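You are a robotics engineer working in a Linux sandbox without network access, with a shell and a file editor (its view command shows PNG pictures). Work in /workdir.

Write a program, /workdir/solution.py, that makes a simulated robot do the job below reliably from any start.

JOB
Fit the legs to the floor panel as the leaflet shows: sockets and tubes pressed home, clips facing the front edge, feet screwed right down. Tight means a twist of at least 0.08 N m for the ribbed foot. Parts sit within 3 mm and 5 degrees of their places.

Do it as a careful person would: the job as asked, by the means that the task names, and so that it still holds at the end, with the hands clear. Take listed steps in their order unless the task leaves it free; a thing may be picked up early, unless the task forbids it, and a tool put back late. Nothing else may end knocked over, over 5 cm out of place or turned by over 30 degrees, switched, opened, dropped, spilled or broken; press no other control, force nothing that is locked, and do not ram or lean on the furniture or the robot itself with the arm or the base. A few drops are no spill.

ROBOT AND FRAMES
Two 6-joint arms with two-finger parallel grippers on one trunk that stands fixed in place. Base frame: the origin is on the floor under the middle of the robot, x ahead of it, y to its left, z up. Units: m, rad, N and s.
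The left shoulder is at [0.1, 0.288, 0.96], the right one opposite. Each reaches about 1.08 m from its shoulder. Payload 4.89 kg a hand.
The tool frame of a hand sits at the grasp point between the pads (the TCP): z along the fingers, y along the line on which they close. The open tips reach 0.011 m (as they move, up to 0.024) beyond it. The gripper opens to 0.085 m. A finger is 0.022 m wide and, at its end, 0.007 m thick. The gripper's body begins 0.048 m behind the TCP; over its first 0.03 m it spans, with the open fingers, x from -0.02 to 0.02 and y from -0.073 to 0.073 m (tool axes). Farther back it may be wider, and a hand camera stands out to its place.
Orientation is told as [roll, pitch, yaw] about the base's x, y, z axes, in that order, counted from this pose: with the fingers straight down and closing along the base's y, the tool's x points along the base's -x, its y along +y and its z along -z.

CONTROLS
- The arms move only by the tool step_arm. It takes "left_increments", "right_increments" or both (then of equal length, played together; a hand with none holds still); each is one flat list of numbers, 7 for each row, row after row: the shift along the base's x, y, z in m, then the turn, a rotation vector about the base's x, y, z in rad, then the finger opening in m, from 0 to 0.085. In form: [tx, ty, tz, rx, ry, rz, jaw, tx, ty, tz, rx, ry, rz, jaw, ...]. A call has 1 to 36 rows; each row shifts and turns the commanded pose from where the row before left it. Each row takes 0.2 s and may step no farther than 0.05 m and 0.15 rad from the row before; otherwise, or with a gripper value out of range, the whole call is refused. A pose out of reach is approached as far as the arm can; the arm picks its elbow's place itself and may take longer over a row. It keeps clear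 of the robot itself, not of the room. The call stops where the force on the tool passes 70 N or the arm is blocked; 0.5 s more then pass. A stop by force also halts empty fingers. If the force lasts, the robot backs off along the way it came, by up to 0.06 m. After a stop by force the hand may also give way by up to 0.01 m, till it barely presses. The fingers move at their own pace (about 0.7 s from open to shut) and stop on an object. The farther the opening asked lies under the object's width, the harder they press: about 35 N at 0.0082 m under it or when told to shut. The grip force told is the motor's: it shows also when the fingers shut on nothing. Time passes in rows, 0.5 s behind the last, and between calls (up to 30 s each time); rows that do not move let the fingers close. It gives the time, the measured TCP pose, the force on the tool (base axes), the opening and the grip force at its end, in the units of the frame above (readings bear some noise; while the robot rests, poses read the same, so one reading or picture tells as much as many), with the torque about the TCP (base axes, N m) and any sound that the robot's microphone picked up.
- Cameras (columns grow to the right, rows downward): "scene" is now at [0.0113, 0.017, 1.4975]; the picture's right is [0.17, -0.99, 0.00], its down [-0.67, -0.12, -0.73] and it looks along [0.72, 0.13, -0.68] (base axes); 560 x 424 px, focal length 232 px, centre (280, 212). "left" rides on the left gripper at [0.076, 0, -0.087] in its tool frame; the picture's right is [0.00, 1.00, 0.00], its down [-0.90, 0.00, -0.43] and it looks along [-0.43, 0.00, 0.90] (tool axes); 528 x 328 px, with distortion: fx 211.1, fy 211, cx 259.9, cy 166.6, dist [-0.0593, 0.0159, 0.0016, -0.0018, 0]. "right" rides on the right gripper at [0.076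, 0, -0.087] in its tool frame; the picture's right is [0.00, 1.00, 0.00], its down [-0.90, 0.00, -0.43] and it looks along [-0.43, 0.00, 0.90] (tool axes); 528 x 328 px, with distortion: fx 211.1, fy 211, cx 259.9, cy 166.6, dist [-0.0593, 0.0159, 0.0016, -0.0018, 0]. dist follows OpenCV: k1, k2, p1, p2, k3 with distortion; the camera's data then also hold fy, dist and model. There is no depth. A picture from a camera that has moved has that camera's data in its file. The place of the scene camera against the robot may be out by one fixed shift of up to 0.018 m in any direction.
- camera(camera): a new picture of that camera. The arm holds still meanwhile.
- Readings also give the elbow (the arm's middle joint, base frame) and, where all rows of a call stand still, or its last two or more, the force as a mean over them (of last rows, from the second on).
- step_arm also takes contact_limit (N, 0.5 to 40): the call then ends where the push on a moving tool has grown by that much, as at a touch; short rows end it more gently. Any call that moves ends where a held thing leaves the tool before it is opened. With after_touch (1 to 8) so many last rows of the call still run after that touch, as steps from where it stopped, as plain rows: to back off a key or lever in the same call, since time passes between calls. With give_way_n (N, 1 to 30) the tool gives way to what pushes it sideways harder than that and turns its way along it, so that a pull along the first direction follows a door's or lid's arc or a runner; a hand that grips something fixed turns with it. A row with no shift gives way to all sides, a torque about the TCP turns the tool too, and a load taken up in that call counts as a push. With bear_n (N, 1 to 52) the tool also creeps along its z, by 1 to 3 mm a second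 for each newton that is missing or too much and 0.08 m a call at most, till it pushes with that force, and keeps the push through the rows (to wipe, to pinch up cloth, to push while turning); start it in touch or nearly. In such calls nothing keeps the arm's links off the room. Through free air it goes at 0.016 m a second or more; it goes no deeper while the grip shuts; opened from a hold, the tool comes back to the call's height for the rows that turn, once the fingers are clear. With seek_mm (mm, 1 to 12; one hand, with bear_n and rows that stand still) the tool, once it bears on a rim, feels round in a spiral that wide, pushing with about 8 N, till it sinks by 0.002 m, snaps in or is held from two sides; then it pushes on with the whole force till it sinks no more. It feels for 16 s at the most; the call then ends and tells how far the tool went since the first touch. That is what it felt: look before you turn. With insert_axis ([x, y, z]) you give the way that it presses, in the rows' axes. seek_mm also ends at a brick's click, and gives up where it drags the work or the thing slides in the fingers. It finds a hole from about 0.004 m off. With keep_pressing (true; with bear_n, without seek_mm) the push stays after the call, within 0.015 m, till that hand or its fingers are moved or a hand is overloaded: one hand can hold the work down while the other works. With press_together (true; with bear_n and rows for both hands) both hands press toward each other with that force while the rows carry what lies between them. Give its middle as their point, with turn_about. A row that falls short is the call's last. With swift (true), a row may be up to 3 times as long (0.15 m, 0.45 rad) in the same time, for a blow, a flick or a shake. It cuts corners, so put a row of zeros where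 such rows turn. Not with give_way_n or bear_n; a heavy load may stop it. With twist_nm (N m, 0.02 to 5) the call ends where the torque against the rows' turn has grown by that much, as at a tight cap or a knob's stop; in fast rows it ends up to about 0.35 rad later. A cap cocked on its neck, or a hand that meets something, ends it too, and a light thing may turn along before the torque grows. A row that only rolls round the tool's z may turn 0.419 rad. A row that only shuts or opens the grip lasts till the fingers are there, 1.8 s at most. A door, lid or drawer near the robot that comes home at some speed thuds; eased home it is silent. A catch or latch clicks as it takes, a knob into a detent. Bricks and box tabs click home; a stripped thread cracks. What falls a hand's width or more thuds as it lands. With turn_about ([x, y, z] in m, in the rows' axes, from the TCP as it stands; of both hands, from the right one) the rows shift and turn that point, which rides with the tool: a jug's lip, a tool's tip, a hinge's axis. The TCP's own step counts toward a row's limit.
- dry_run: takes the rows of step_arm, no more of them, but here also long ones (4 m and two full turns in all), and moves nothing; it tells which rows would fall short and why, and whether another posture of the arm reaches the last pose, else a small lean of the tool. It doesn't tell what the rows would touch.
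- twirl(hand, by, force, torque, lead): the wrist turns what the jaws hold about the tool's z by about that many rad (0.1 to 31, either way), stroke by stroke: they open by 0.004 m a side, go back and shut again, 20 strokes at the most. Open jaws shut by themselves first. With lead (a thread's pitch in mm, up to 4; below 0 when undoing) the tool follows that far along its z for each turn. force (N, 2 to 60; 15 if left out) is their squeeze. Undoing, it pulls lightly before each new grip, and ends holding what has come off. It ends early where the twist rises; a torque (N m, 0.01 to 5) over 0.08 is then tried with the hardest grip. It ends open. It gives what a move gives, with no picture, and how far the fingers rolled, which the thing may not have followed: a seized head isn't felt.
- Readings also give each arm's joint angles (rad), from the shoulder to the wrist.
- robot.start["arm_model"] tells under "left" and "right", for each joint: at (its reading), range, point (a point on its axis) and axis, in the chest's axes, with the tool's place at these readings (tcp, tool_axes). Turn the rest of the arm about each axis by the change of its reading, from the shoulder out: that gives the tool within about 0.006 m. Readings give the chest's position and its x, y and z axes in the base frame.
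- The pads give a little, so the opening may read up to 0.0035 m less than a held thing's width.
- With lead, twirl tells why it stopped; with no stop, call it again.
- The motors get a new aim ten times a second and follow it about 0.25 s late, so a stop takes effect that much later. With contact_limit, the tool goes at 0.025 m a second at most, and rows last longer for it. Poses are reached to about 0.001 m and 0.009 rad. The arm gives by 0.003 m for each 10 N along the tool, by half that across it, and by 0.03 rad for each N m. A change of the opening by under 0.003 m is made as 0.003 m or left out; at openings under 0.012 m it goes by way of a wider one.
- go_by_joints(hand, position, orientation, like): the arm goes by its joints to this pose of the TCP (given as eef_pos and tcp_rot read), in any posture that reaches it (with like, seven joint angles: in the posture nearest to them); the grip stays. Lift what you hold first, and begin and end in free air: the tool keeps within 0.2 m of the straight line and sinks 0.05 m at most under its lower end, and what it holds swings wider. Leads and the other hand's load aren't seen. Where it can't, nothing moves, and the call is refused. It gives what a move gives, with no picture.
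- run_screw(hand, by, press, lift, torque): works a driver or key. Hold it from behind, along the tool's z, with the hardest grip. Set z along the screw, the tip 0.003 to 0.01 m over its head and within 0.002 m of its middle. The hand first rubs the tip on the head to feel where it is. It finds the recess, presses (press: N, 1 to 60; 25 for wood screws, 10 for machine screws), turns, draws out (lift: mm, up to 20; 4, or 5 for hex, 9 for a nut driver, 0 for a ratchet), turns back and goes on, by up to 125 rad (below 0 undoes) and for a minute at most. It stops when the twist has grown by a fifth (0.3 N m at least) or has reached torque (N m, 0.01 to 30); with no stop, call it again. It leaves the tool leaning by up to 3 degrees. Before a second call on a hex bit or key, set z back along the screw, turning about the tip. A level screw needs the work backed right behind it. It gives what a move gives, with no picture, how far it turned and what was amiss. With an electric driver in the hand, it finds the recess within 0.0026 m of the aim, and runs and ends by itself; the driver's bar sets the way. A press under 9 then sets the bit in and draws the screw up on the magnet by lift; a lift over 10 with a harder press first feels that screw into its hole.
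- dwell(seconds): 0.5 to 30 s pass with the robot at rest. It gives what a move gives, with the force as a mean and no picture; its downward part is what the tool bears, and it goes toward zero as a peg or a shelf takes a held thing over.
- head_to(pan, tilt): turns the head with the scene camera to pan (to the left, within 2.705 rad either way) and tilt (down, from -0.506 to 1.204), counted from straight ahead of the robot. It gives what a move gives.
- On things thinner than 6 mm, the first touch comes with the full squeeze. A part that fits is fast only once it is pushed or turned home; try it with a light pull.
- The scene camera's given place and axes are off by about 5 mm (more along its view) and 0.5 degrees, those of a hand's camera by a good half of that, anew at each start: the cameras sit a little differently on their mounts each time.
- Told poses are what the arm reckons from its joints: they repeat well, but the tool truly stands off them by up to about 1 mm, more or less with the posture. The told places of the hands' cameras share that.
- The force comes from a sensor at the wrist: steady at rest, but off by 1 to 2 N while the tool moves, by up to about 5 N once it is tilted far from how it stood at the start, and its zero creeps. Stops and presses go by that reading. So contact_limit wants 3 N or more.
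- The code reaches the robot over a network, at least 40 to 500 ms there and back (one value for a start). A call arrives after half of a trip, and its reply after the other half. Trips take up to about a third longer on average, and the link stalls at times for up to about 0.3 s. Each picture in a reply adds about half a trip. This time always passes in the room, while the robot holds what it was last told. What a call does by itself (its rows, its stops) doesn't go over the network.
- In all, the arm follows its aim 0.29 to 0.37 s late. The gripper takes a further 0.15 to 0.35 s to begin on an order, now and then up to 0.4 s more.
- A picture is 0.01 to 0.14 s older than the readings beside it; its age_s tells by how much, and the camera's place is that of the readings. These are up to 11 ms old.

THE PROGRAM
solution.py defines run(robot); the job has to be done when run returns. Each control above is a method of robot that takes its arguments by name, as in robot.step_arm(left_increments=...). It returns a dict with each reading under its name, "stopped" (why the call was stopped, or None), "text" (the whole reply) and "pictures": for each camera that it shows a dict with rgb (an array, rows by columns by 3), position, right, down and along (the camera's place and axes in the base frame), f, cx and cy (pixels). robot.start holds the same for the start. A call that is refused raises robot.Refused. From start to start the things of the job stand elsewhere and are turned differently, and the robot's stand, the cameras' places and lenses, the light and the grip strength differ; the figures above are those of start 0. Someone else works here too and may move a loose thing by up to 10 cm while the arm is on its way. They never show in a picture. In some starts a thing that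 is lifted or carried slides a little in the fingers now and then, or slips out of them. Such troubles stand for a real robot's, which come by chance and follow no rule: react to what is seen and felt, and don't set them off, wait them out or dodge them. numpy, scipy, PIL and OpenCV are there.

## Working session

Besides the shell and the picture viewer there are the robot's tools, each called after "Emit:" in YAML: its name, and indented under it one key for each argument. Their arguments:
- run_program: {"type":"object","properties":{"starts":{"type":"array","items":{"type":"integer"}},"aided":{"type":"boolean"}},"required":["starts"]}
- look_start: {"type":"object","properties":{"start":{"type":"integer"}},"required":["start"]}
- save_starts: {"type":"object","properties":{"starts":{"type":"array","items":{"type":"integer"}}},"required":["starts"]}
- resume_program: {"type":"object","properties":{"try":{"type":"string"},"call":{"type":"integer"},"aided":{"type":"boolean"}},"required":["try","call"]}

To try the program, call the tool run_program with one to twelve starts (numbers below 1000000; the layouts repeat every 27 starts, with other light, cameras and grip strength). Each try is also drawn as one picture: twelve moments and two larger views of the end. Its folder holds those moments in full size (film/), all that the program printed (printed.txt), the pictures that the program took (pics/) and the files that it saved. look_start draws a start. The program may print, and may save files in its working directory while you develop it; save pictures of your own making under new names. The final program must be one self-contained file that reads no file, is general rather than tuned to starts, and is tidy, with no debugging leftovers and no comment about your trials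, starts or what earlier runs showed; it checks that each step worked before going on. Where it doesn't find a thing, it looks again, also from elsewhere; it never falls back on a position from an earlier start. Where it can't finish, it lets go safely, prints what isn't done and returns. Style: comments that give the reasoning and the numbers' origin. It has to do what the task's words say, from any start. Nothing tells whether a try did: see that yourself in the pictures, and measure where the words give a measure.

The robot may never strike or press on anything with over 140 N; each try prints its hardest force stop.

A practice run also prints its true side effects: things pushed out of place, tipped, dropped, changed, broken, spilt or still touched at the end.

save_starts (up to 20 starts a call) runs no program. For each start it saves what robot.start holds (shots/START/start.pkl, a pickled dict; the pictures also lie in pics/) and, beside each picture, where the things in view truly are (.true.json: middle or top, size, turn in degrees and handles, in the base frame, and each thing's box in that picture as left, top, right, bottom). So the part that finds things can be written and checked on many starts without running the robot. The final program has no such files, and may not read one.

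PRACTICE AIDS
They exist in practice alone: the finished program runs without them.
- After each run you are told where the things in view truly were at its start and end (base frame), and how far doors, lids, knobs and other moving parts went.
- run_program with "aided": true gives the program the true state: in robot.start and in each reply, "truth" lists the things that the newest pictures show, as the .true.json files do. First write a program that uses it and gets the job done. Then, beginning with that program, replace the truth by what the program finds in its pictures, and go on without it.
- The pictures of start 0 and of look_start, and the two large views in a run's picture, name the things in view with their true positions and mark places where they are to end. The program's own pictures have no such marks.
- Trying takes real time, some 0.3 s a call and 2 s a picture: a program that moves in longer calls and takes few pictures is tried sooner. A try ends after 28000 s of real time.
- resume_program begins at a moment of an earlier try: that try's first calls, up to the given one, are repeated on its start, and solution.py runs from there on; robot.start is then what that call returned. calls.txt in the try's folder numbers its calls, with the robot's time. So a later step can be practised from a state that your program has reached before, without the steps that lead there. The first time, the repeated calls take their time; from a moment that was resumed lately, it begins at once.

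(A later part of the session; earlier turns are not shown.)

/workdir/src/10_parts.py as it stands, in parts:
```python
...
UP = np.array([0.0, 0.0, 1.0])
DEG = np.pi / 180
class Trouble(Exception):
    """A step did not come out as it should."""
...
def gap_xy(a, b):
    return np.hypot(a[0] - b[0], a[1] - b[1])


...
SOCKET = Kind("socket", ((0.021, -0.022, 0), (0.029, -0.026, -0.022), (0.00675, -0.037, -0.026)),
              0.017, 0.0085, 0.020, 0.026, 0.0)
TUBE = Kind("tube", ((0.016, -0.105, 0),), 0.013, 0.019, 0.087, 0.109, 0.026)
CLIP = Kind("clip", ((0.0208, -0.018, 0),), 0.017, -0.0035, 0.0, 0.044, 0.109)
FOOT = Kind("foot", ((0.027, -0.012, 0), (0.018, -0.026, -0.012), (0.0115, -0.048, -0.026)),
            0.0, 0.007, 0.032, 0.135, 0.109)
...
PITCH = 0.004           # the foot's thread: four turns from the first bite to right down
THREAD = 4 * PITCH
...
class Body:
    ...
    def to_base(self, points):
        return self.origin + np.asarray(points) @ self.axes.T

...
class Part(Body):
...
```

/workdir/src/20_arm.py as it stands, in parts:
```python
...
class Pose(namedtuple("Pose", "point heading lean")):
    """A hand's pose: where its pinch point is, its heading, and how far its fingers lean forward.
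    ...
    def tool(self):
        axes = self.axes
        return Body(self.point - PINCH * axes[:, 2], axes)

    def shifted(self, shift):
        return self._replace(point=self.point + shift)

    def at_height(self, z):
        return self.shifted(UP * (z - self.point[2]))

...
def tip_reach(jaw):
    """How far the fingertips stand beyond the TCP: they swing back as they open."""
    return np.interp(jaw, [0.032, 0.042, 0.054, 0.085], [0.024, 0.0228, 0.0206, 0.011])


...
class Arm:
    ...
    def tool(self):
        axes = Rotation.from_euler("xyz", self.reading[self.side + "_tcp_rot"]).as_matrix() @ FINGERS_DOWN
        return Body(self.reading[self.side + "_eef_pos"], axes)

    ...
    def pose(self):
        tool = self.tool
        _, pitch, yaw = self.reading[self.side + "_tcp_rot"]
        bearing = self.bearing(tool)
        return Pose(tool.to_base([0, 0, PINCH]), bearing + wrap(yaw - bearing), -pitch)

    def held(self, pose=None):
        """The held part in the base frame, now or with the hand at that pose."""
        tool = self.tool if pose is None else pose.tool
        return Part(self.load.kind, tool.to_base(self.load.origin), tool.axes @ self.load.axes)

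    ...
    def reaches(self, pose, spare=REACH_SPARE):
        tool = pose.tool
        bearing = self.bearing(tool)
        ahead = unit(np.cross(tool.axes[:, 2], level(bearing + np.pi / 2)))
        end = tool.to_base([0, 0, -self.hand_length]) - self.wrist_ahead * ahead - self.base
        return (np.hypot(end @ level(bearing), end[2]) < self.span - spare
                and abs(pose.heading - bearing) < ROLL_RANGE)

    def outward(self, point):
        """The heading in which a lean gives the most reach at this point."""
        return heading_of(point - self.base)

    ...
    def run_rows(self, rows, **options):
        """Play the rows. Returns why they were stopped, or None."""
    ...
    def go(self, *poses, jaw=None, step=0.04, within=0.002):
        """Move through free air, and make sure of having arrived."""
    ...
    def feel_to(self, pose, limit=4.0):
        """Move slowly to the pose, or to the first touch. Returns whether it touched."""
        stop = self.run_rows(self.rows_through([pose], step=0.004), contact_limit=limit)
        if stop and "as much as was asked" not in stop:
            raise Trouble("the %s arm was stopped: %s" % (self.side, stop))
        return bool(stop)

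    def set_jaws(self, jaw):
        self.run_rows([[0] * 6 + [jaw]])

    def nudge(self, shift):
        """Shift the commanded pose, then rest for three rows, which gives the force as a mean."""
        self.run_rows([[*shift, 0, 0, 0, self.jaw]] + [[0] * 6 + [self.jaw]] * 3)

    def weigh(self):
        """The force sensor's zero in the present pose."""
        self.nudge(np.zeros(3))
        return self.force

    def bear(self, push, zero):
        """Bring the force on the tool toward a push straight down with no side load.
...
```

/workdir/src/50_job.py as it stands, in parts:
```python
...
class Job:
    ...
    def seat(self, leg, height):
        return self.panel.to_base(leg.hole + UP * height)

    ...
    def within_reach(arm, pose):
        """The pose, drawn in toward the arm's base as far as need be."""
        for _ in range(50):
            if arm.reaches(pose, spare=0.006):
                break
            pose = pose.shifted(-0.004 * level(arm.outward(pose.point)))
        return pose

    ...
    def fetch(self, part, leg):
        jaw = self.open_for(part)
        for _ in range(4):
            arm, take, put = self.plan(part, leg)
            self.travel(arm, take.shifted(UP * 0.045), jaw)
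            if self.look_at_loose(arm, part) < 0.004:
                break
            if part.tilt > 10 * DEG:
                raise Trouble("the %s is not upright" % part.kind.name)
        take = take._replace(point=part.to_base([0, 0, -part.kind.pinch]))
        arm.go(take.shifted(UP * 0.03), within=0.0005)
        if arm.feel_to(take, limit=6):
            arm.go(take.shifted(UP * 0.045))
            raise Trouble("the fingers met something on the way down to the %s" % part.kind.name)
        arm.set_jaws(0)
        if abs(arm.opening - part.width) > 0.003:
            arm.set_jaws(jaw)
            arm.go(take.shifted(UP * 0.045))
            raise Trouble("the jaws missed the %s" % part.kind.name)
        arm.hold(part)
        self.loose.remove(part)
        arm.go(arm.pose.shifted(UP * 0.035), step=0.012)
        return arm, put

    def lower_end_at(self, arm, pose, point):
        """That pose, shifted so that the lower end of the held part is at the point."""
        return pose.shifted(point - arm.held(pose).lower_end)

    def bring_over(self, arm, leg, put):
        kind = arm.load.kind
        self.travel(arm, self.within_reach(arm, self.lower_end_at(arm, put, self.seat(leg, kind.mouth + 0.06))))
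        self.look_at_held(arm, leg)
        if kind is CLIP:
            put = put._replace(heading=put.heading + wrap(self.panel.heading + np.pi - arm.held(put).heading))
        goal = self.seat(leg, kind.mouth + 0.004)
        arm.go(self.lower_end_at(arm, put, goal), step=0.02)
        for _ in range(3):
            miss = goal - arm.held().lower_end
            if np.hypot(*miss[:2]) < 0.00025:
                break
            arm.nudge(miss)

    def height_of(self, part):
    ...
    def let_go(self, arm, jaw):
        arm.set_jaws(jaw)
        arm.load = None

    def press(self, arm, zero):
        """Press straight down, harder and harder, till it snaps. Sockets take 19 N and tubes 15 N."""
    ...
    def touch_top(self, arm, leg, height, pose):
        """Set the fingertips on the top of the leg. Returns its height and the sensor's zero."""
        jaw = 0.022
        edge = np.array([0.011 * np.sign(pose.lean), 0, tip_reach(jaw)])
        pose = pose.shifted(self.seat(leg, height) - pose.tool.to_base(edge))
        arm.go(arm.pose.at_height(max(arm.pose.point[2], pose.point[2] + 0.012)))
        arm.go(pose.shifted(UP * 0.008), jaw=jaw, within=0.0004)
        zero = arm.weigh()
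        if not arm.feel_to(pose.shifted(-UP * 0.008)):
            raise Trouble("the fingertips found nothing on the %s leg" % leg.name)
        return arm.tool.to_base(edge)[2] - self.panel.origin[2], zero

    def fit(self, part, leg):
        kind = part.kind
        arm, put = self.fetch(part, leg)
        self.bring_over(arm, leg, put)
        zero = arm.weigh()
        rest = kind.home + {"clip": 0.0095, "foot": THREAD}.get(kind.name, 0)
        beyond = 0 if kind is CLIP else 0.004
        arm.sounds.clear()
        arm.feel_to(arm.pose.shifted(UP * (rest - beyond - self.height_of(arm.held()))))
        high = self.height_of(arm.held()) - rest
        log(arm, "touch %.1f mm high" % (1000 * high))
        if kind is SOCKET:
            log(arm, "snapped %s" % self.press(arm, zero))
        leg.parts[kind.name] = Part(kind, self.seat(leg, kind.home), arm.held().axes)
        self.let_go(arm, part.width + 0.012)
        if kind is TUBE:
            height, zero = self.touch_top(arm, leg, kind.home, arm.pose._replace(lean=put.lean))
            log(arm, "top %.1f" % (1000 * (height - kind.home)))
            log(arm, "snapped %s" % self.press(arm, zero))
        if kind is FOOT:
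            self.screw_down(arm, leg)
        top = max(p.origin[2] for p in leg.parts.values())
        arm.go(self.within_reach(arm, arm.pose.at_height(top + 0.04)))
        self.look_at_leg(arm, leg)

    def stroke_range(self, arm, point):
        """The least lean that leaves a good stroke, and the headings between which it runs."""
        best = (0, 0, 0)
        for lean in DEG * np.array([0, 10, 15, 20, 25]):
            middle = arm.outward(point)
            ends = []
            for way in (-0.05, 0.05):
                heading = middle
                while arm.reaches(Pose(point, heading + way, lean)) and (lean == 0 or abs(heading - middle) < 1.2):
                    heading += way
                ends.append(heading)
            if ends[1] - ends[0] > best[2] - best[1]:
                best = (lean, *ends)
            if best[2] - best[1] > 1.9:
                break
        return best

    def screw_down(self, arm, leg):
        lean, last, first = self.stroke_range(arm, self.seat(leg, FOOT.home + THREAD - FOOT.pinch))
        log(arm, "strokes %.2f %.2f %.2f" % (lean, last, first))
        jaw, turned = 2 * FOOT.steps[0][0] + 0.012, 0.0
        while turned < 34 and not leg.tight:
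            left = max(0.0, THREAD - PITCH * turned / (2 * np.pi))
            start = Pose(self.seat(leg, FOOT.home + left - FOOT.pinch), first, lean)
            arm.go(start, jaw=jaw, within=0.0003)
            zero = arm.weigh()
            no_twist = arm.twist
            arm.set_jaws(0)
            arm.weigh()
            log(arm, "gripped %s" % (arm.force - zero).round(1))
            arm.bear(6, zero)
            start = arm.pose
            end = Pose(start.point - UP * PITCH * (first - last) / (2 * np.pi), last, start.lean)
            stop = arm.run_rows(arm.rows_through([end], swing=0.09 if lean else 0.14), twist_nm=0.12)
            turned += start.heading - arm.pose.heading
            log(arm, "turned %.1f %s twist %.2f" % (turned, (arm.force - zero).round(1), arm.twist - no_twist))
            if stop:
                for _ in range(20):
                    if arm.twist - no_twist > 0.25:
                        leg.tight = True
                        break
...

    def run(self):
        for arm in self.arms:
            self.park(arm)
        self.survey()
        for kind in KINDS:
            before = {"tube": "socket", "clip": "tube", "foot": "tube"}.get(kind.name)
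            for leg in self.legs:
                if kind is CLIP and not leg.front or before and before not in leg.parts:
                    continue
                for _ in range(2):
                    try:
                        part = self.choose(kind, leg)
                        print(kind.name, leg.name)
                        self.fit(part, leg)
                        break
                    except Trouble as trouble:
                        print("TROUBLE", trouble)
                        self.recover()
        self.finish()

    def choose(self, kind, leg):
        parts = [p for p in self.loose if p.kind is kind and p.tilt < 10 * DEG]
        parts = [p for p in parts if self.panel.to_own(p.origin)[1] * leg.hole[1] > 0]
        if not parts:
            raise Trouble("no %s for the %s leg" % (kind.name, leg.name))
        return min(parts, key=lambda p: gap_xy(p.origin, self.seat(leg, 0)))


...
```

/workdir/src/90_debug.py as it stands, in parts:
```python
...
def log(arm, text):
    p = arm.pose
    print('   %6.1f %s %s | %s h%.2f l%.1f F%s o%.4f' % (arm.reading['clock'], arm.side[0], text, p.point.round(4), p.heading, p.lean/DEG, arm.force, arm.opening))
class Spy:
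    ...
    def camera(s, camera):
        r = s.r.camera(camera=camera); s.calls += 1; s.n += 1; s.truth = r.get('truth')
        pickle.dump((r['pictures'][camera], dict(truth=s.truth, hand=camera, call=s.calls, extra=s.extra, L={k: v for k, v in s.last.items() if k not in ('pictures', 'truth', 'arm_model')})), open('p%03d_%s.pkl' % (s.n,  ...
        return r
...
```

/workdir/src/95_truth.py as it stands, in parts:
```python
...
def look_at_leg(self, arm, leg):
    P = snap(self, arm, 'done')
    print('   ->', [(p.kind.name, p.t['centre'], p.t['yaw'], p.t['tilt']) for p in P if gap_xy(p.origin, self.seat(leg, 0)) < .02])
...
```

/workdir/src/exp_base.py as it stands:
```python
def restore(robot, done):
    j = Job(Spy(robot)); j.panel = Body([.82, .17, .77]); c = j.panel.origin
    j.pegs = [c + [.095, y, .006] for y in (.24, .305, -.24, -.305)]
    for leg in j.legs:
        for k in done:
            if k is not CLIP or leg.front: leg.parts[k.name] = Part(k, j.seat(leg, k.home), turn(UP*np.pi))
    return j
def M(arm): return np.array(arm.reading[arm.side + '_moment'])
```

```bash
cd /workdir; cut -c1-170 runs/022_start2/printed.txt | head -90
```

```text
top 0.0157 [-0.4 -0.4 10.1] 0.0368
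      [0.3 0.4 9.6] [-0.1   0.17  0.01] 0.0368 snap
      [ 0.5 -0.9  9.3] [-0.15  0.26  0.01] 0.0368 snap
      [ 1.4 -3.   9.9] [-0.03  0.32  0.01] 0.0368 snap
[('leg socket', [0.89, 0.035, 0.778], -77.0), ('leg tube', [0.89, 0.035, 0.827], -124.0), ('ribbed foot', [0.89, 0.035, 0.896], 174.0)]
      [call 16 573.5 heard 'pop']
top 0.0145 [-2.2  2.3 19.2] 0.0333
      [-0.9  1.6 18.9] [0.12 0.19 0.03] 0.0333 pop
      [ 1.8 -0.4 17.6] [0.13 0.15 0.07] 0.0333 pop
      [ 1.  -1.9 20.1] [0.12 0.2  0.07] 0.0333 pop
      [call 20 580.7 heard 'snap']
      [call 20 580.7 STOP stopped in row 4 (left hand): the held thing left the tool; the commanded pose is now the measured one]
[('leg socket', [0.89, 0.035, 0.778], -77.0), ('leg tube', [0.89, 0.035, 0.827], -124.0), ('ribbed foot', [0.89, 0.035, 0.895], 70.0)]
      [call 26 590.8 heard 'pop']
top 0.0136 [-1.6  0.4 16.9] 0.0368
      [-1.2  0.  17.5] [-0.04  0.2   0.05] 0.0368 pop
      [-0.8 -0.9 18.7] [-0.07  0.34  0.05] 0.0368 pop
      [-1.1 -2.1 18.8] [0.06 0.4  0.06] 0.0368 pop
      [call 30 598.6 heard 'snap']
[('leg socket', [0.89, 0.035, 0.778], -77.0), ('leg tube', [0.89, 0.035, 0.827], -124.0), ('ribbed foot', [0.89, 0.035, 0.894], -32.0)]
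side down 8 snap [-1.3 -0.6  7. ]
       1 [ 0.2 -0.  -0. ] [0.    0.001 0.   ] [-4.5 -0.9  7.2] [0.03 0.08 0.05]
       2 [ 1.1 -0.2 -0.3] [0.002 0.003 0.   ] [-6.   0.7  7.5] [0.04 0.12 0.01]
       3 [ 1.4 -0.2 -0.2] [0.    0.003 0.   ] [-8.3  0.9  7.9] [0.02 0.1  0.01]
       4 [ 1.3 -0.2 -0.2] [0.001 0.005 0.   ] [-7.8  0.9  7.6] [0.01 0.14 0.02]
       5 [ 1.5 -0.2 -0.2] [0.001 0.006 0.   ] [-11.8   0.7   8.4] [0.04 0.09 0.05]
    open snap
roll down 8 snap [-1.2 -0.7  5.1]
       1 [ 0.1 -0.4 -0. ] [ 0.003  0.    -0.001] [-1.3 -1.   6.5] [-0.18  0.05  0.01]
       2 [ 0.1 -0.4 -0. ] [ 0.003  0.    -0.001] [-1.2 -0.9  6.6] [-0.21  0.07  0.02]
       3 [ 0.1 -0.4 -0.1] [ 0.009 -0.004  0.003] [-1.4 -0.6  7. ] [-0.27  0.05  0.01]
       4 [ 0.2 -0.5 -0.2] [ 0.014 -0.003  0.005] [-1.5 -0.5  4.8] [-0.43 -0.04  0.04]
       5 [ 0.2 -0.5 -0.2] [ 0.014 -0.003  0.005] [-1.6 -0.5  4.7] [-0.43 -0.05  0.05]
       6 [ 0.2 -0.4 -0.2] [ 0.015 -0.002  0.003] [-1.2 -2.5  4.8] [-0.54 -0.09  0.23]
       7 [ 0.2 -0.4 -0.2] [ 0.015 -0.002  0.003] [-0.9 -2.5  4.7] [-0.55 -0.06  0.21]
    open snap
pitch down 8 snap [-1.   1.1  7.2]
       1 [0. 0. 0.] [0. 0. 0.] [-1.2  1.   7.1] [0.08 0.06 0.03]
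       2 [ 0.2 -0.   0. ] [-0.002  0.002  0.   ] [-0.9  1.5  6.8] [ 0.   -0.11  0.02]
       3 [ 0.2 -0.   0. ] [-0.002  0.003 -0.001] [-0.4  1.1  6.8] [ 0.07 -0.06  0.02]
       4 [ 0.2 -0.1  0. ] [0.001 0.009 0.001] [-0.1  1.4  7. ] [ 0.04 -0.08  0.02]
       5 [ 0.1 -0.1  0. ] [0.001 0.01  0.001] [1.5 1.4 6.2] [ 0.12 -0.14  0.02]
       6 [0.1 0.  0. ] [0.001 0.019 0.003] [2.  1.6 6.4] [ 0.15 -0.12  0.02]
       7 [0.1 0.  0. ] [0.001 0.019 0.003] [1.7 1.6 6.8] [ 0.13 -0.14  0.03]
    open snap
twist down 8 snap [-0.8 -0.1  5.5]
       1 [ 0.1  0.1 -0.1] [-0.002 -0.002 -0.014] [-0.9  0.   7. ] [-0.04  0.02  0.47]
       2 [ 0.3  0.  -0.2] [-0.004 -0.003 -0.045] [-0.3 -0.1  6.9] [-0.02  0.07  0.43]
       3 [ 0.1  0.  -0.3] [-0.004  0.    -0.077] [0.1 0.5 5.5] [-0.04  0.03  0.39]
       4 [ 0.2 -0.1 -0.4] [ 0.    -0.003 -0.108] [2.2 0.5 5.4] [-0.15  0.02  0.3 ]
       5 [ 0.2 -0.  -0.5] [ 0.    -0.002 -0.141] [2.6 0.1 5.3] [0.01 0.07 0.31]
    open snap
side down 0 snap [0.  0.1 0.1]
       1 [0.3 0.  0. ] [0.002 0.004 0.   ] [-2.3 -0.6  0.5] [0.   0.07 0.02]
       2 [0.3 0.  0. ] [0.002 0.004 0.   ] [-2.5 -0.4  0.1] [-0.03  0.06  0.02]
      [call 97 691.5 heard 'pop']
       3 [1.5 0.4 0.3] [-0.002  0.005  0.   ] [-2.   0.   0.8] [-0.16  0.17  0.  ]
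      [call 99 694.4 heard 'snap']
    open snap
pull down 0 snap [0.3 0.  0.4]
       1 [-0. -0. -0.] [0.    0.001 0.   ] [ 0.7 -0.3 -2.6] [0.   0.02 0.09]
       2 [-0.  -0.   0.1] [0.    0.001 0.   ] [ 0.  -0.4 -2.7] [0.01 0.01 0.09]
       3 [0.4 0.1 0.3] [0.    0.001 0.   ] [ 0.2 -0.7 -4.3] [ 0.04 -0.01  0.09]
       4 [0.4 0.1 0.7] [0.    0.001 0.   ] [-0.1 -0.9 -4.9] [0.03 0.04 0.08]
       5 [ 0.3 -0.1  1.6] [0.001 0.001 0.   ] [ 0.2 -1.2 -4.9] [0.06 0.1  0.09]
       6 [ 0.4 -0.2  2.1] [0.001 0.001 0.   ] [ 0.1 -0.8 -7.4] [0.06 0.08 0.08]
      [call 113 714.9 heard 'pop']
       7 [ 0.6 -0.4  4.5] [ 0.     0.001 -0.002] [ 0.6 -0.5 -0.7] [0.07 0.08 0.01]
    open pop
      [call 122 729.4 heard 'snap']
      top 0.0015002399993439969 True
pull down 0 snap [ 0.1 -0.5  0.1]
       1 [ 0.  -0.1  0. ] [0.    0.    0.002] [-0.1 -0.1 -2.8] [-0.01 -0.09  0.  ]
       2 [ 0.1 -0.3  0.4] [0.    0.002 0.002] [-0.1 -0.5 -4.4] [ 0.02 -0.05  0.  ]
       3 [ 0.1 -0.4  0.9] [0.002 0.002 0.002] [-0.5 -0.5 -4.8] [ 0.03 -0.04  0.02]
       4 [ 0.1 -0.6  1.5] [0.002 0.002 0.002] [-0.3 -0.7 -5.1] [ 0.07 -0.01  0.01]
      [call 135 747.8 heard 'pop']
       5 [ 0.6 -0.7  4.2] [0.002 0.    0.002] [-0.1 -0.3 -0.9] [ 0.03 -0.02  0.01]
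    open pop
      [call 147 766.0 heard 'snap']
      top 0.0015000479999839195 True
pull down 0 snap [0.1 0.5 0.1]
       1 [0. 0. 0.] [0. 0. 0.] [0.  0.7 0.1] [0.03 0.01 0.03]
       2 [0. 0. 0.] [0. 0. 0.] [ 0.5  0.3 -3.1] [0.01 0.   0.04]
       3 [0.  0.1 0. ] [0. 0. 0.] [ 0.4 -0.2 -5.8] [0.04 0.   0.04]
       4 [0.1 0.1 0.1] [0. 0. 0.] [-0.1 -0.3 -6.2] [ 0.01 -0.01  0.05]
       5 [0.  0.  0.5] [0. 0. 0.] [ 0.3 -0.7 -7.5] [0.03 0.02 0.04]
       6 [ 0.  -0.1  1. ] [0. 0. 0.] [ 0.1 -0.8 -8. ] [0.05 0.06 0.04]
       7 [ 0.2 -0.4  1.6] [0.002 0.    0.   ] [-0.3 -0.8 -8.1] [0.04 0.   0.04]
      [call 163 786.7 heard 'pop']
```

```bash
cd /workdir && cat >> src/exp_base.py <<'E'
class Lab:
    def __init__(s, robot, k):
        s.j = j = restore(robot, (SOCKET, TUBE, CLIP)); s.arm = j.arms[0]; s.leg = j.legs[k]; s.z = FOOT.home + THREAD; s.pops = 0
        j.loose = [Part(FOOT, [.82, .17 + y, .802]) for y in (.262, .357, -.357)]
        j.legs[0].parts['foot'] = Part(FOOT, j.seat(j.legs[0], FOOT.home + THREAD))
    def state(s): return s.arm.sounds[-1] if s.arm.sounds else 'snap'
    def truth(s):
        s.j.robot.camera(camera='left'); T = [t for t in s.j.robot.truth if gap_xy(t['centre'], s.j.seat(s.leg, 0)) < .01]
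        print('   ', [(t['name'], t['centre'], t['yaw']) for t in T])
        for t in T:
            if 'foot' in t['name']: s.z = t['foot_top_z'][1] - .77
    def grab(s, h=0):
        arm = s.arm; arm.go(Pose(s.j.seat(s.leg, s.z - FOOT.pinch), h, 0), jaw=.066, within=.0008)
        s.zero = arm.weigh(); s.m0 = M(arm); arm.set_jaws(0); arm.weigh(); s.p0 = arm.pose.point; s.show('grabbed')
    def show(s, tag):
        arm = s.arm; print('     ', tag, ((arm.pose.point - s.p0)*1000).round(1), (arm.force - s.zero).round(1), (M(arm) - s.m0).round(2), arm.opening, s.state())
    def release(s):
        s.arm.set_jaws(.066); print('    open', s.state())
        if s.state() == 'pop': s.rearm()
    def rearm(s):
        arm, j = s.arm, s.j; p = Pose(j.seat(s.leg, s.z - FOOT.pinch), 0, 0)
        arm.go(p, jaw=.066); arm.set_jaws(0); arm.nudge(UP*.006); arm.feel_to(p.shifted(-UP*.003)); print('   lowered', s.state()); arm.set_jaws(.066)
        h, zero = j.touch_top(arm, s.leg, s.z, p); ok = j.press(arm, zero); arm.go(arm.pose.shifted(UP*.01)); arm.set_jaws(.066); print('   REARM top', round(h - s.z, 4), ok, arm.sounds)
        if not arm.sounds: arm.sounds = ['pop']
E
cat > src/exp4.py <<'E'
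def run(robot):
    L = Lab(robot, 1); j, arm, leg = L.j, L.arm, L.leg
    arm.go(j.within_reach(arm, arm.pose.shifted(UP*.05)))
    arm, put = j.fetch(j.loose[0], leg); j.bring_over(arm, leg, put)
    arm.feel_to(arm.pose.shifted(-UP*.014)); j.let_go(arm, .066)
    print('placed at call', j.robot.calls)
    L.grab(1); arm.bear(8, L.zero); arm.run_rows([[0, 0, -.1*PITCH/2/np.pi, 0, 0, -.1, 0]]*10); L.show('turned'); L.release(); L.truth()
    for rep in range(2):
        L.grab()
        for k in range(9):
            if L.state() == 'pop': break
            arm.nudge([0, 0, -.001]); L.show('down')
        L.release()
    for d in ([1, 0, 0], [0, 1, 0]):
        L.grab(); arm.bear(6, L.zero)
        for k in range(5):
            if L.state() == 'pop': break
            arm.nudge(np.array(d)*.0007); L.show('side')
        L.release()
    for down in (0, 3, 6, 10):
        L.grab(1.5); arm.bear(down, L.zero); L.show('bear %d' % down)
        for k in range(8):
            if L.state() == 'pop': break
            arm.run_rows([[0, 0, -.1*PITCH/2/np.pi, 0, 0, -.1, 0]]*4); L.show('turn')
        L.release(); L.truth()
E
cat src/10_parts.py src/20_arm.py src/50_job.py src/90_debug.py src/95_truth.py src/exp_base.py src/exp4.py > solution.py && python3 -c "import solution"
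```

```text
(no output)
```

Emit:
resume_program:
  try: "runs/019_start2"
  call: 307
  aided: true

```text
start 2: the program ran to its end; ended at 857 s after 194 calls; force stops 0; side effects: none; picture: runs/023_start2/film.png
truly, at the start (base frame, m): plinth clip middle [0.896, 0.57, 0.766], turned -46.0 degrees; plinth clip middle [0.914, -0.194, 0.766], turned 84.0 degrees; leg socket middle [0.727, 0.432, 0.771], turned -90.0 degrees; leg tube middle [0.915, 0.41, 0.804], turned -90.0 degrees; ribbed foot middle [0.82, 0.432, 0.778], turned -90.0 degrees; leg socket middle [0.727, 0.527, 0.771], turned -90.0 degrees; leg tube middle [0.915, 0.475, 0.804], turned -90.0 degrees; ribbed foot middle [0.82, 0.527, 0.778], turned -90.0 degrees; leg socket middle [0.727, -0.092, 0.771], turned -90.0 degrees; leg tube middle [0.915, -0.07, 0.804], turned -90.0 degrees; ribbed foot middle [0.82, -0.092, 0.778], turned -90.0 degrees; leg socket middle [0.727, -0.187, 0.771], turned -90.0 degrees; leg tube middle [0.915, -0.135, 0.804], turned -90.0 degrees; ribbed foot middle [0.82, -0.187, 0.778], turned -90.0 degrees; unit floor panel middle [0.82, 0.17, 0.761], turned -90.0 degrees; leg kit board middle [0.815, 0.17, 0.758], turned -90.0 degrees
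truly, at the end (base frame, m): plinth clip middle [0.744, 0.305, 0.81], turned -88.0 degrees; plinth clip middle [0.744, 0.035, 0.81], turned -90.0 degrees; leg socket middle [0.89, 0.305, 0.778], turned -100.0 degrees; leg tube middle [0.89, 0.305, 0.827], turned -133.0 degrees; ribbed foot middle [0.89, 0.305, 0.895], turned 66.0 degrees; leg socket middle [0.75, 0.305, 0.778], turned -108.0 degrees; leg tube middle [0.75, 0.305, 0.827], turned -103.0 degrees; ribbed foot middle [0.82, 0.527, 0.778], turned -90.0 degrees; leg socket middle [0.89, 0.035, 0.778], turned -77.0 degrees; leg tube middle [0.89, 0.034, 0.827], turned -124.0 degrees; ribbed foot middle [0.89, 0.034, 0.897], turned -82.0 degrees; leg socket middle [0.75, 0.035, 0.778], turned -76.0 degrees; leg tube middle [0.75, 0.035, 0.827], turned -75.0 degrees; ribbed foot middle [0.82, -0.187, 0.778], turned -90.0 degrees; unit floor panel middle [0.82, 0.17, 0.761], turned -90.0 degrees; leg kit board middle [0.815, 0.17, 0.758], turned -90.0 degrees

      [call 65 649.3 heard 'snap']
    open snap
      grabbed [0. 0. 0.] [-0.3  0.3  0.2] [ 0.01 -0.05 -0.02] 0.0541 snap
      side [ 0.1 -0.  -0. ] [-0.7  0.3  4. ] [ 0.   -0.01 -0.02] 0.0541 snap
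      side [0.1 0.5 0.2] [-0.5 -0.5  5.5] [-0.11  0.01 -0.02] 0.0541 snap
      side [0.1 0.6 0.2] [-0.5 -1.3  5.6] [-0.09 -0.01 -0.02] 0.0541 snap
      [call 76 666.0 heard 'pop']
      side [0.1 1.2 0.1] [-0.3 -2.4  5.1] [-0.23  0.01 -0.01] 0.0541 pop
      [call 77 667.8 heard 'snap']
    open snap
      grabbed [0. 0. 0.] [0.1 0.  0.2] [ 0.01 -0.01  0.03] 0.0538 snap
      bear 0 [0. 0. 0.] [ 0.2 -0.2  0.3] [ 0.03 -0.01  0.02] 0.0538 snap
      turn [-0.1  0.  -0.3] [-0.5 -0.1  0.4] [ 0.03 -0.02  0.04] 0.0538 snap
      turn [-0.5  0.  -0.3] [-0.6  0.3  2.6] [ 0.   -0.01  0.02] 0.0538 snap
      turn [-0.7  0.3 -0.5] [-0.4  0.3  3. ] [ 0.   -0.04  0.01] 0.0538 snap
      turn [-0.8  0.4 -0.8] [-0.3  1.5  2.8] [0.1  0.02 0.02] 0.0538 snap
      turn [-0.6  0.9 -1.1] [-0.3  2.7  3.4] [ 0.13 -0.04  0.02] 0.0538 snap
      [call 89 689.0 heard 'pop']
      turn [-0.8  0.1 -1.7] [ 0.1 -0.5  3.5] [ 0.04 -0.07  0.03] 0.0538 pop
    open pop
   lowered pop
   REARM top -0.0004 False []
    [('leg socket', [0.89, 0.305, 0.778], -100.0), ('leg tube', [0.89, 0.304, 0.827], -133.0), ('ribbed foot', [0.89, 0.304, 0.895], 67.0)]
      grabbed [0. 0. 0.] [ 0.  -0.1  0. ] [ 0.02 -0.01  0.  ] 0.0538 pop
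      bear 3 [ 0.1  0.  -0.1] [ 0.1 -0.1  3.3] [0.02 0.07 0.01] 0.0538 pop
    open pop
   lowered pop
      [call 134 761.6 STOP stopped in row 4 (left hand): the held thing left the tool; the commanded pose is now the measured one]
   REARM top 0.0015 False []
    [('leg socket', [0.89, 0.305, 0.778], -100.0), ('leg tube', [0.891, 0.305, 0.827], -133.0), ('ribbed foot', [0.891, 0.305, 0.895], 67.0)]
      grabbed [0. 0. 0.] [ 0.3  0.1 -0.3] [-0.01  0.04  0.  ] 0.0538 pop
      bear 6 [0.1 0.  0. ] [0.1 0.  4.9] [0.02 0.04 0.  ] 0.0538 pop
    open pop
   lowered pop
   REARM top 0.0015 False []
    [('leg socket', [0.89, 0.305, 0.778], -100.0), ('leg tube', [0.89, 0.304, 0.827], -134.0), ('ribbed foot', [0.891, 0.304, 0.895], 66.0)]
      grabbed [0. 0. 0.] [ 0.1 -0.5 -0.2] [0.06 0.01 0.01] 0.0538 pop
      bear 10 [ 0.2 -0.1 -0.1] [-0.4 -0.2  8.9] [0.03 0.23 0.  ] 0.0538 pop
    open pop
   lowered pop
   REARM top 0.0016 False []
    [('leg socket', [0.89, 0.305, 0.778], -100.0), ('leg tube', [0.89, 0.305, 0.827], -133.0), ('ribbed foot', [0.89, 0.305, 0.895], 66.0)]
```

```bash
cd /workdir; cut -c1-170 runs/023_start2/printed.txt | head -70
```

```text
    551.1 l hover | [0.8197 0.4319 0.8405] h0.20 l0.3 F[-1.1  0.3  0.8] o0.0742
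    562.0 l held [ 0.4 -0.4  0.4] tilt 1 dyaw 0.0 | [0.8912 0.3038 0.9796] h0.04 l-0.0 F[-1.2  0.7 -0.1] o0.0528
      [call 14 568.5 heard 'pop']
      [call 15 569.9 heard 'snap']
placed at call 15
      grabbed [0. 0. 0.] [-0.4 -0.2 -0.1] [ 0.03 -0.05 -0.01] 0.0541 snap
      turned [ 0.6 -0.4 -0.7] [-0.4 -0.4  6.2] [ 0.06 -0.16  0.01] 0.0541 snap
    open snap
    [('leg socket', [0.89, 0.305, 0.778], -100.0), ('leg tube', [0.89, 0.305, 0.827], -128.0), ('ribbed foot', [0.89, 0.305, 0.897], -156.0)]
      grabbed [0. 0. 0.] [-0.4  0.1  2.4] [-0.04 -0.06  0.01] 0.0541 snap
      down [0. 0. 0.] [0.  0.  2.5] [-0.02  0.    0.01] 0.0541 snap
      down [0. 0. 0.] [-0.1  0.1  4.2] [-0.01  0.03  0.01] 0.0541 snap
      down [ 0.  -0.1  0. ] [-0.2  0.2  6. ] [-0.02  0.04  0.01] 0.0541 snap
      down [ 0.1 -0.1 -0.1] [-0.4  0.3  7.7] [-0.01  0.06  0.  ] 0.0541 snap
      down [ 0.1 -0.1 -0.1] [-0.7  0.3  9.6] [0.   0.05 0.01] 0.0541 snap
      down [ 0.2 -0.1 -0.1] [-0.8  0.2 11.2] [-0.01  0.07  0.  ] 0.0541 snap
      down [ 0.2 -0.2 -0.1] [-1.3  0.  12.9] [0.   0.04 0.  ] 0.0541 snap
      down [ 0.1 -0.  -0.1] [-1.1 -0.6 17.2] [-0.12  0.13  0.01] 0.0541 snap
      down [ 0.1 -0.2 -0.1] [-0.9 -0.1 17.2] [-0.04  0.06 -0.01] 0.0541 snap
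    open snap
      grabbed [0. 0. 0.] [-0.3  0.   0.4] [-0.01 -0.05  0.01] 0.0541 snap
      down [-0.1  0.   0. ] [-0.4  0.   2.7] [ 0.   -0.07  0.01] 0.0541 snap
      down [-0.1 -0.1  0. ] [-0.3 -0.2  4.5] [ 0.06 -0.03  0.01] 0.0541 snap
      down [-0.1 -0.1  0. ] [-0.4  0.3  6.1] [-0.01  0.01  0.  ] 0.0541 snap
      down [ 0.  -0.1 -0.1] [-0.7  0.1  8. ] [0.01 0.01 0.01] 0.0541 snap
      down [ 0.  -0.1 -0.1] [-0.9  0.   9.7] [0.03 0.03 0.  ] 0.0541 snap
      down [ 0.1 -0.1 -0.1] [-1.   0.  11.3] [0.03 0.05 0.  ] 0.0541 snap
      down [ 0.1 -0.2 -0.1] [-1.4  0.3 13.2] [0.   0.06 0.  ] 0.0541 snap
      down [ 0.2 -0.2 -0.1] [-1.8  0.2 15. ] [0.01 0.04 0.  ] 0.0541 snap
      down [ 0.3 -0.2 -0.1] [-2.2  0.4 16.4] [0.   0.05 0.01] 0.0541 snap
    open snap
      [call 62 644.2 heard 'pop']
      grabbed [0. 0. 0.] [ 0.1 -0.4  0. ] [-0.01  0.02  0.02] 0.0541 pop
      [call 65 649.3 heard 'snap']
    open snap
      grabbed [0. 0. 0.] [-0.3  0.3  0.2] [ 0.01 -0.05 -0.02] 0.0541 snap
      side [ 0.1 -0.  -0. ] [-0.7  0.3  4. ] [ 0.   -0.01 -0.02] 0.0541 snap
      side [0.1 0.5 0.2] [-0.5 -0.5  5.5] [-0.11  0.01 -0.02] 0.0541 snap
      side [0.1 0.6 0.2] [-0.5 -1.3  5.6] [-0.09 -0.01 -0.02] 0.0541 snap
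      [call 76 666.0 heard 'pop']
      side [0.1 1.2 0.1] [-0.3 -2.4  5.1] [-0.23  0.01 -0.01] 0.0541 pop
      [call 77 667.8 heard 'snap']
    open snap
      grabbed [0. 0. 0.] [0.1 0.  0.2] [ 0.01 -0.01  0.03] 0.0538 snap
      bear 0 [0. 0. 0.] [ 0.2 -0.2  0.3] [ 0.03 -0.01  0.02] 0.0538 snap
      turn [-0.1  0.  -0.3] [-0.5 -0.1  0.4] [ 0.03 -0.02  0.04] 0.0538 snap
      turn [-0.5  0.  -0.3] [-0.6  0.3  2.6] [ 0.   -0.01  0.02] 0.0538 snap
      turn [-0.7  0.3 -0.5] [-0.4  0.3  3. ] [ 0.   -0.04  0.01] 0.0538 snap
      turn [-0.8  0.4 -0.8] [-0.3  1.5  2.8] [0.1  0.02 0.02] 0.0538 snap
      turn [-0.6  0.9 -1.1] [-0.3  2.7  3.4] [ 0.13 -0.04  0.02] 0.0538 snap
      [call 89 689.0 heard 'pop']
      turn [-0.8  0.1 -1.7] [ 0.1 -0.5  3.5] [ 0.04 -0.07  0.03] 0.0538 pop
    open pop
   lowered pop
   REARM top -0.0004 False []
    [('leg socket', [0.89, 0.305, 0.778], -100.0), ('leg tube', [0.89, 0.304, 0.827], -133.0), ('ribbed foot', [0.89, 0.304, 0.895], 67.0)]
      grabbed [0. 0. 0.] [ 0.  -0.1  0. ] [ 0.02 -0.01  0.  ] 0.0538 pop
      bear 3 [ 0.1  0.  -0.1] [ 0.1 -0.1  3.3] [0.02 0.07 0.01] 0.0538 pop
    open pop
   lowered pop
      [call 134 761.6 STOP stopped in row 4 (left hand): the held thing left the tool; the commanded pose is now the measured one]
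   REARM top 0.0015 False []
    [('leg socket', [0.89, 0.305, 0.778], -100.0), ('leg tube', [0.891, 0.305, 0.827], -133.0), ('ribbed foot', [0.891, 0.305, 0.895], 67.0)]
      grabbed [0. 0. 0.] [ 0.3  0.1 -0.3] [-0.01  0.04  0.  ] 0.0538 pop
      bear 6 [0.1 0.  0. ] [0.1 0.  4.9] [0.02 0.04 0.  ] 0.0538 pop
    open pop
   lowered pop
   REARM top 0.0015 False []
    [('leg socket', [0.89, 0.305, 0.778], -100.0), ('leg tube', [0.89, 0.304, 0.827], -134.0), ('ribbed foot', [0.891, 0.304, 0.895], 66.0)]
      grabbed [0. 0. 0.] [ 0.1 -0.5 -0.2] [0.06 0.01 0.01] 0.0538 pop
```

```bash
cd /workdir && python3 - <<'E'
s=open('src/50_job.py').read()
a=s.index("    def stroke_range("); b=s.index("    def run(self):")
new='''    def stroke_range(self, arm, point):
        """The least lean that leaves a good stroke, and the headings between which it runs."""
        best = (0, 0, 0)
        for lean in DEG * np.array([0, 10, 15, 20, 25]):
            middle = arm.outward(point)
            ends = []
            for way in (0.05, -0.05):
                heading = middle
                while (arm.reaches(Pose(point, heading + way, lean), spare=0.009)
                       and (lean == 0 or abs(heading - middle) < 1.3)):
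                    heading += way
                ends.append(heading)
            if ends[0] - ends[1] > best[1] - best[2]:
                best = (lean, *ends)
            if best[1] - best[2] > 2.1:
                break
        return best

    def run_down(self, arm, leg):
        """Spin the foot down with the fingertips resting lightly on its top."""
        jaw, push = 0.036, 3.5
        top = self.seat(leg, FOOT.home + THREAD)
        lean, first, last = self.stroke_range(arm, top + UP * 0.02)
        log(arm, "strokes %.2f %.2f %.2f" % (lean, first, last))
        edge = np.array([0.011 * np.sign(lean), 0, tip_reach(jaw)])

        def tips_at(z, heading):
            pose = Pose(np.zeros(3), heading, lean)
            return pose.shifted(np.append(top[:2], z) - pose.tool.to_base(edge))

        def sweep(start, end, z, sink):
            count = int(abs(end - start) / (0.14 if lean else 0.3)) + 1
            tools = [tips_at(z - sink * t, start + (end - start) * t).tool for t in np.linspace(0, 1, count + 1)]
            return [[*(b.origin - a.origin), 0, 0, (end - start) / count, jaw] for a, b in zip(tools, tools[1:])]

        arm.go(self.within_reach(arm, arm.pose.at_height(top[2] + 0.025)))
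        arm.go(tips_at(top[2] + 0.006, first), jaw=jaw, within=0.0007)
        zero = arm.weigh()
        if not arm.feel_to(tips_at(top[2] - 0.006, first), limit=3):
            raise Trouble("the fingertips found no foot on the %s leg" % leg.name)
        z = arm.tool.to_base(edge)[2]
        home = z - THREAD
        log(arm, "top %.1f" % (1000 * (z - top[2])))
        full = PITCH * (first - last) / (2 * np.pi)
        rows = []
        for _ in range(int(THREAD / full) + 6):
            down = 0.0005 * (push - (arm.force - zero)[2])
            sink = np.clip(z - home, 0, full)
            arm.run_rows(rows + [[0, 0, -down, 0, 0, 0, jaw]] + sweep(first, last, z, sink) + [[0] * 6 + [jaw]] * 2)
            before, z = z, arm.tool.to_base(edge)[2]
            log(arm, "left %.1f sank %.1f %s" % (1000 * (z - home), 1000 * (before - z), (arm.force - zero).round(1)))
            if before - home < 0.5 * full:
                break
            rows = ([[0, 0, 0.006, 0, 0, 0, jaw], [0] * 6 + [jaw]] + sweep(last, first, z, 0)
                    + [[0] * 6 + [jaw]] + [[0, 0, -0.003, 0, 0, 0, jaw]] * 2)
        arm.nudge(UP * 0.008)
        return lean, (first + last) / 2

    def tighten(self, arm, leg, lean, middle):
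        jaw = 2 * FOOT.steps[0][0] + 0.014
        start = Pose(self.seat(leg, FOOT.home - FOOT.pinch), middle + 0.5, lean)
        arm.go(start.shifted(UP * 0.028), jaw=jaw)
        for _ in range(6):
            arm.go(start, jaw=jaw, within=0.0006)
            no_twist = arm.twist
            arm.set_jaws(0)
            for _ in range(10):
                arm.run_rows([[0, 0, 0, 0, 0, -0.04, 0]] * 2)
                log(arm, "twist %.2f" % (arm.twist - no_twist))
                if arm.twist - no_twist > 0.2:
                    leg.tight = True
                    break
            arm.set_jaws(jaw)
            if leg.tight:
                break

    def screw_down(self, arm, leg):
        self.tighten(arm, leg, *self.run_down(arm, leg))
        log(arm, "sounds %s" % arm.sounds)

'''
s=s[:a]+new+s[b:]
s=s.replace('''{"clip": 0.0095, "foot": THREAD}''','''{"clip": 0.0095, "foot": THREAD + 0.002}''').replace("beyond = 0 if kind is CLIP else 0.004","beyond = 0 if kind in (CLIP, FOOT) else 0.004")
s=s.replace('''        arm.go(self.lower_end_at(arm, put, goal), step=0.02)
        for _ in range(3):
            miss = goal - arm.held().lower_end
            if np.hypot(*miss[:2]) < 0.00025:
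                break
            arm.nudge(miss)
''','''        arm.go(self.lower_end_at(arm, put, goal + UP * 0.004), step=0.02)
        arm.nudge(goal - arm.held().lower_end)
        log(arm, "miss %s" % (1000 * (goal - arm.held().lower_end)).round(1))
''').replace("within=0.0005","within=0.0008").replace("within=0.0004","within=0.0008")
open('src/50_job.py','w').write(s)
E
cat > src/exp5.py <<'E'
def run(robot):
    L = Lab(robot, 0); j, arm, leg = L.j, L.arm, L.leg
    j.screw_down(arm, leg); arm.go(j.within_reach(arm, arm.pose.at_height(.945))); j.look_at_leg(arm, leg)
    for leg in j.legs[1:]:
        j.fit(j.choose(FOOT, leg), leg)
E
cat src/10_parts.py src/20_arm.py src/50_job.py src/90_debug.py src/95_truth.py src/exp_base.py src/exp5.py > solution.py && python3 -c "import solution"
```

```text
(no output)
```

Emit:
resume_program:
  try: "runs/019_start2"
  call: 307
  aided: true

```text
start 2: the program ran to its end; ended at 995 s after 153 calls; force stops 0; side effects: none; picture: runs/024_start2/film.png
truly, at the start (base frame, m): plinth clip middle [0.896, 0.57, 0.766], turned -46.0 degrees; plinth clip middle [0.914, -0.194, 0.766], turned 84.0 degrees; leg socket middle [0.727, 0.432, 0.771], turned -90.0 degrees; leg tube middle [0.915, 0.41, 0.804], turned -90.0 degrees; ribbed foot middle [0.82, 0.432, 0.778], turned -90.0 degrees; leg socket middle [0.727, 0.527, 0.771], turned -90.0 degrees; leg tube middle [0.915, 0.475, 0.804], turned -90.0 degrees; ribbed foot middle [0.82, 0.527, 0.778], turned -90.0 degrees; leg socket middle [0.727, -0.092, 0.771], turned -90.0 degrees; leg tube middle [0.915, -0.07, 0.804], turned -90.0 degrees; ribbed foot middle [0.82, -0.092, 0.778], turned -90.0 degrees; leg socket middle [0.727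, -0.187, 0.771], turned -90.0 degrees; leg tube middle [0.915, -0.135, 0.804], turned -90.0 degrees; ribbed foot middle [0.82, -0.187, 0.778], turned -90.0 degrees; unit floor panel middle [0.82, 0.17, 0.761], turned -90.0 degrees; leg kit board middle [0.815, 0.17, 0.758], turned -90.0 degrees
truly, at the end (base frame, m): plinth clip middle [0.744, 0.306, 0.81], turned -88.0 degrees; plinth clip middle [0.743, 0.036, 0.81], turned -89.0 degrees; leg socket middle [0.89, 0.305, 0.778], turned -101.0 degrees; leg tube middle [0.89, 0.305, 0.827], turned -128.0 degrees; ribbed foot middle [0.89, 0.305, 0.881], turned -99.0 degrees; leg socket middle [0.75, 0.305, 0.778], turned -108.0 degrees; leg tube middle [0.75, 0.305, 0.827], turned -106.0 degrees; ribbed foot middle [0.75, 0.305, 0.881], turned -110.0 degrees; leg socket middle [0.89, 0.035, 0.778], turned -77.0 degrees; leg tube middle [0.889, 0.035, 0.827], turned -124.0 degrees; ribbed foot middle [0.889, 0.035, 0.881], turned -82.0 degrees; leg socket middle [0.75, 0.035, 0.778], turned -76.0 degrees; leg tube middle [0.75, 0.036, 0.827], turned -79.0 degrees; ribbed foot middle [0.75, 0.036, 0.881], turned -78.0 degrees; unit floor panel middle [0.82, 0.17, 0.761], turned -90.0 degrees; leg kit board middle [0.815, 0.17, 0.758], turned -90.0 degrees
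 ] h-2.42 l-0.0 F[ 1.2 -0.1  2.3] o0.0358
    886.8 r twist 0.64 | [0.7492 0.0353 0.8979] h0.85 l0.1 F[-0.3 -0.4 -0.1] o0.0531
    888.2 r sounds [] | [0.7503 0.0354 0.898 ] h0.83 l0.1 F[ 1.6  0.  -0.4] o0.0675
   CHANGED done 114 0.016 {'name': 'ribbed foot', 'centre': [0.889, 0.035, 0.881], 'yaw': -82.0, 'tilt': 0, 'foot_top_z': [0.857, 0.905]}
   -> [('clip', [0.743, 0.036, 0.81], -89.0, 0), ('socket', [0.75, 0.035, 0.778], -76.0, 0), ('tube', [0.75, 0.036, 0.827], -79.0, 0), ('foot', [0.75, 0.036, 0.881], -78.0, 0)]
   CHANGED foot_near 117 0.016 {'name': 'ribbed foot', 'centre': [0.889, 0.035, 0.881], 'yaw': -82.0, 'tilt': 0, 'foot_top_z': [0.857, 0.905]}
    898.3 l hover | [0.82   0.5263 0.8401] h0.32 l-0.0 F[-0.5  0.1  0.6] o0.0739
   CHANGED foot_held 123 0.016 {'name': 'ribbed foot', 'centre': [0.889, 0.035, 0.881], 'yaw': -82.0, 'tilt': 0, 'foot_top_z': [0.857, 0.905]}
    909.1 l held [-0.2  0.3  0.2] tilt 0 dyaw 0.0 | [0.7502 0.3046 0.9794] h0.00 l-0.2 F[-0.8  0.6  0. ] o0.0538
    912.3 l miss [0.4 0.2 0.1] | [0.7496 0.3045 0.9235] h0.01 l0.1 F[-0.6  0.2  0.5] o0.0538
    915.4 l touch -0.5 mm high | [0.7499 0.3047 0.9151] h0.01 l0.1 F[0.1 0.9 0.5] o0.0538
    916.8 l strokes 0.00 2.83 -2.82 | [0.7499 0.3046 0.9151] h0.01 l0.1 F[-0.4  0.6  0.7] o0.0659
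    927.3 l top -0.1 | [0.7503 0.3055 0.9324] h2.84 l-0.2 F[-0.9  0.7  1.2] o0.0358
    932.5 l left 12.3 sank 3.7 [ 0.4 -0.1  4.1] | [0.75   0.3057 0.9287] h-2.82 l-0.1 F[-0.5  0.4  4.7] o0.0365
    943.3 l left 8.9 sank 3.4 [ 0.7 -0.4  3.9] | [0.7501 0.3046 0.9253] h-2.81 l-0.1 F[-0.2  0.1  4.5] o0.0358
    954.5 l left 5.2 sank 3.7 [ 0.  -0.4  4.2] | [0.7501 0.3048 0.9216] h-2.81 l-0.1 F[-0.9  0.1  4.8] o0.0365
    965.3 l left 1.4 sank 3.8 [ 0.5 -0.3  3.8] | [0.7502 0.3048 0.9178] h-2.82 l-0.1 F[-0.4  0.2  4.4] o0.0365
    976.1 l left -0.2 sank 1.6 [ 0.8 -0.4  2.9] | [0.75   0.3047 0.9162] h-2.82 l-0.1 F[-0.1  0.1  3.5] o0.0365
    990.5 l twist 0.15 | [0.7502 0.3051 0.898 ] h0.43 l0.2 F[-0.3  0.   0.4] o0.0538
    991.7 l twist 0.87 | [0.7503 0.3051 0.898 ] h0.38 l0.2 F[ 0.1 -0.1  0.5] o0.0538
    993.3 l sounds [] | [0.7503 0.3051 0.898 ] h0.35 l0.2 F[-0.6  0.6  0.3] o0.0678
   CHANGED done 153 0.016 {'name': 'ribbed foot', 'centre': [0.889, 0.035, 0.881], 'yaw': -82.0, 'tilt': 0, 'foot_top_z': [0.857, 0.905]}
   -> [('clip', [0.744, 0.306, 0.81], -88.0, 0), ('socket', [0.75, 0.305, 0.778], -108.0, 0), ('tube', [0.75, 0.305, 0.827], -106.0, 0), ('foot', [0.75, 0.305, 0.881], -110.0, 0)]
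```

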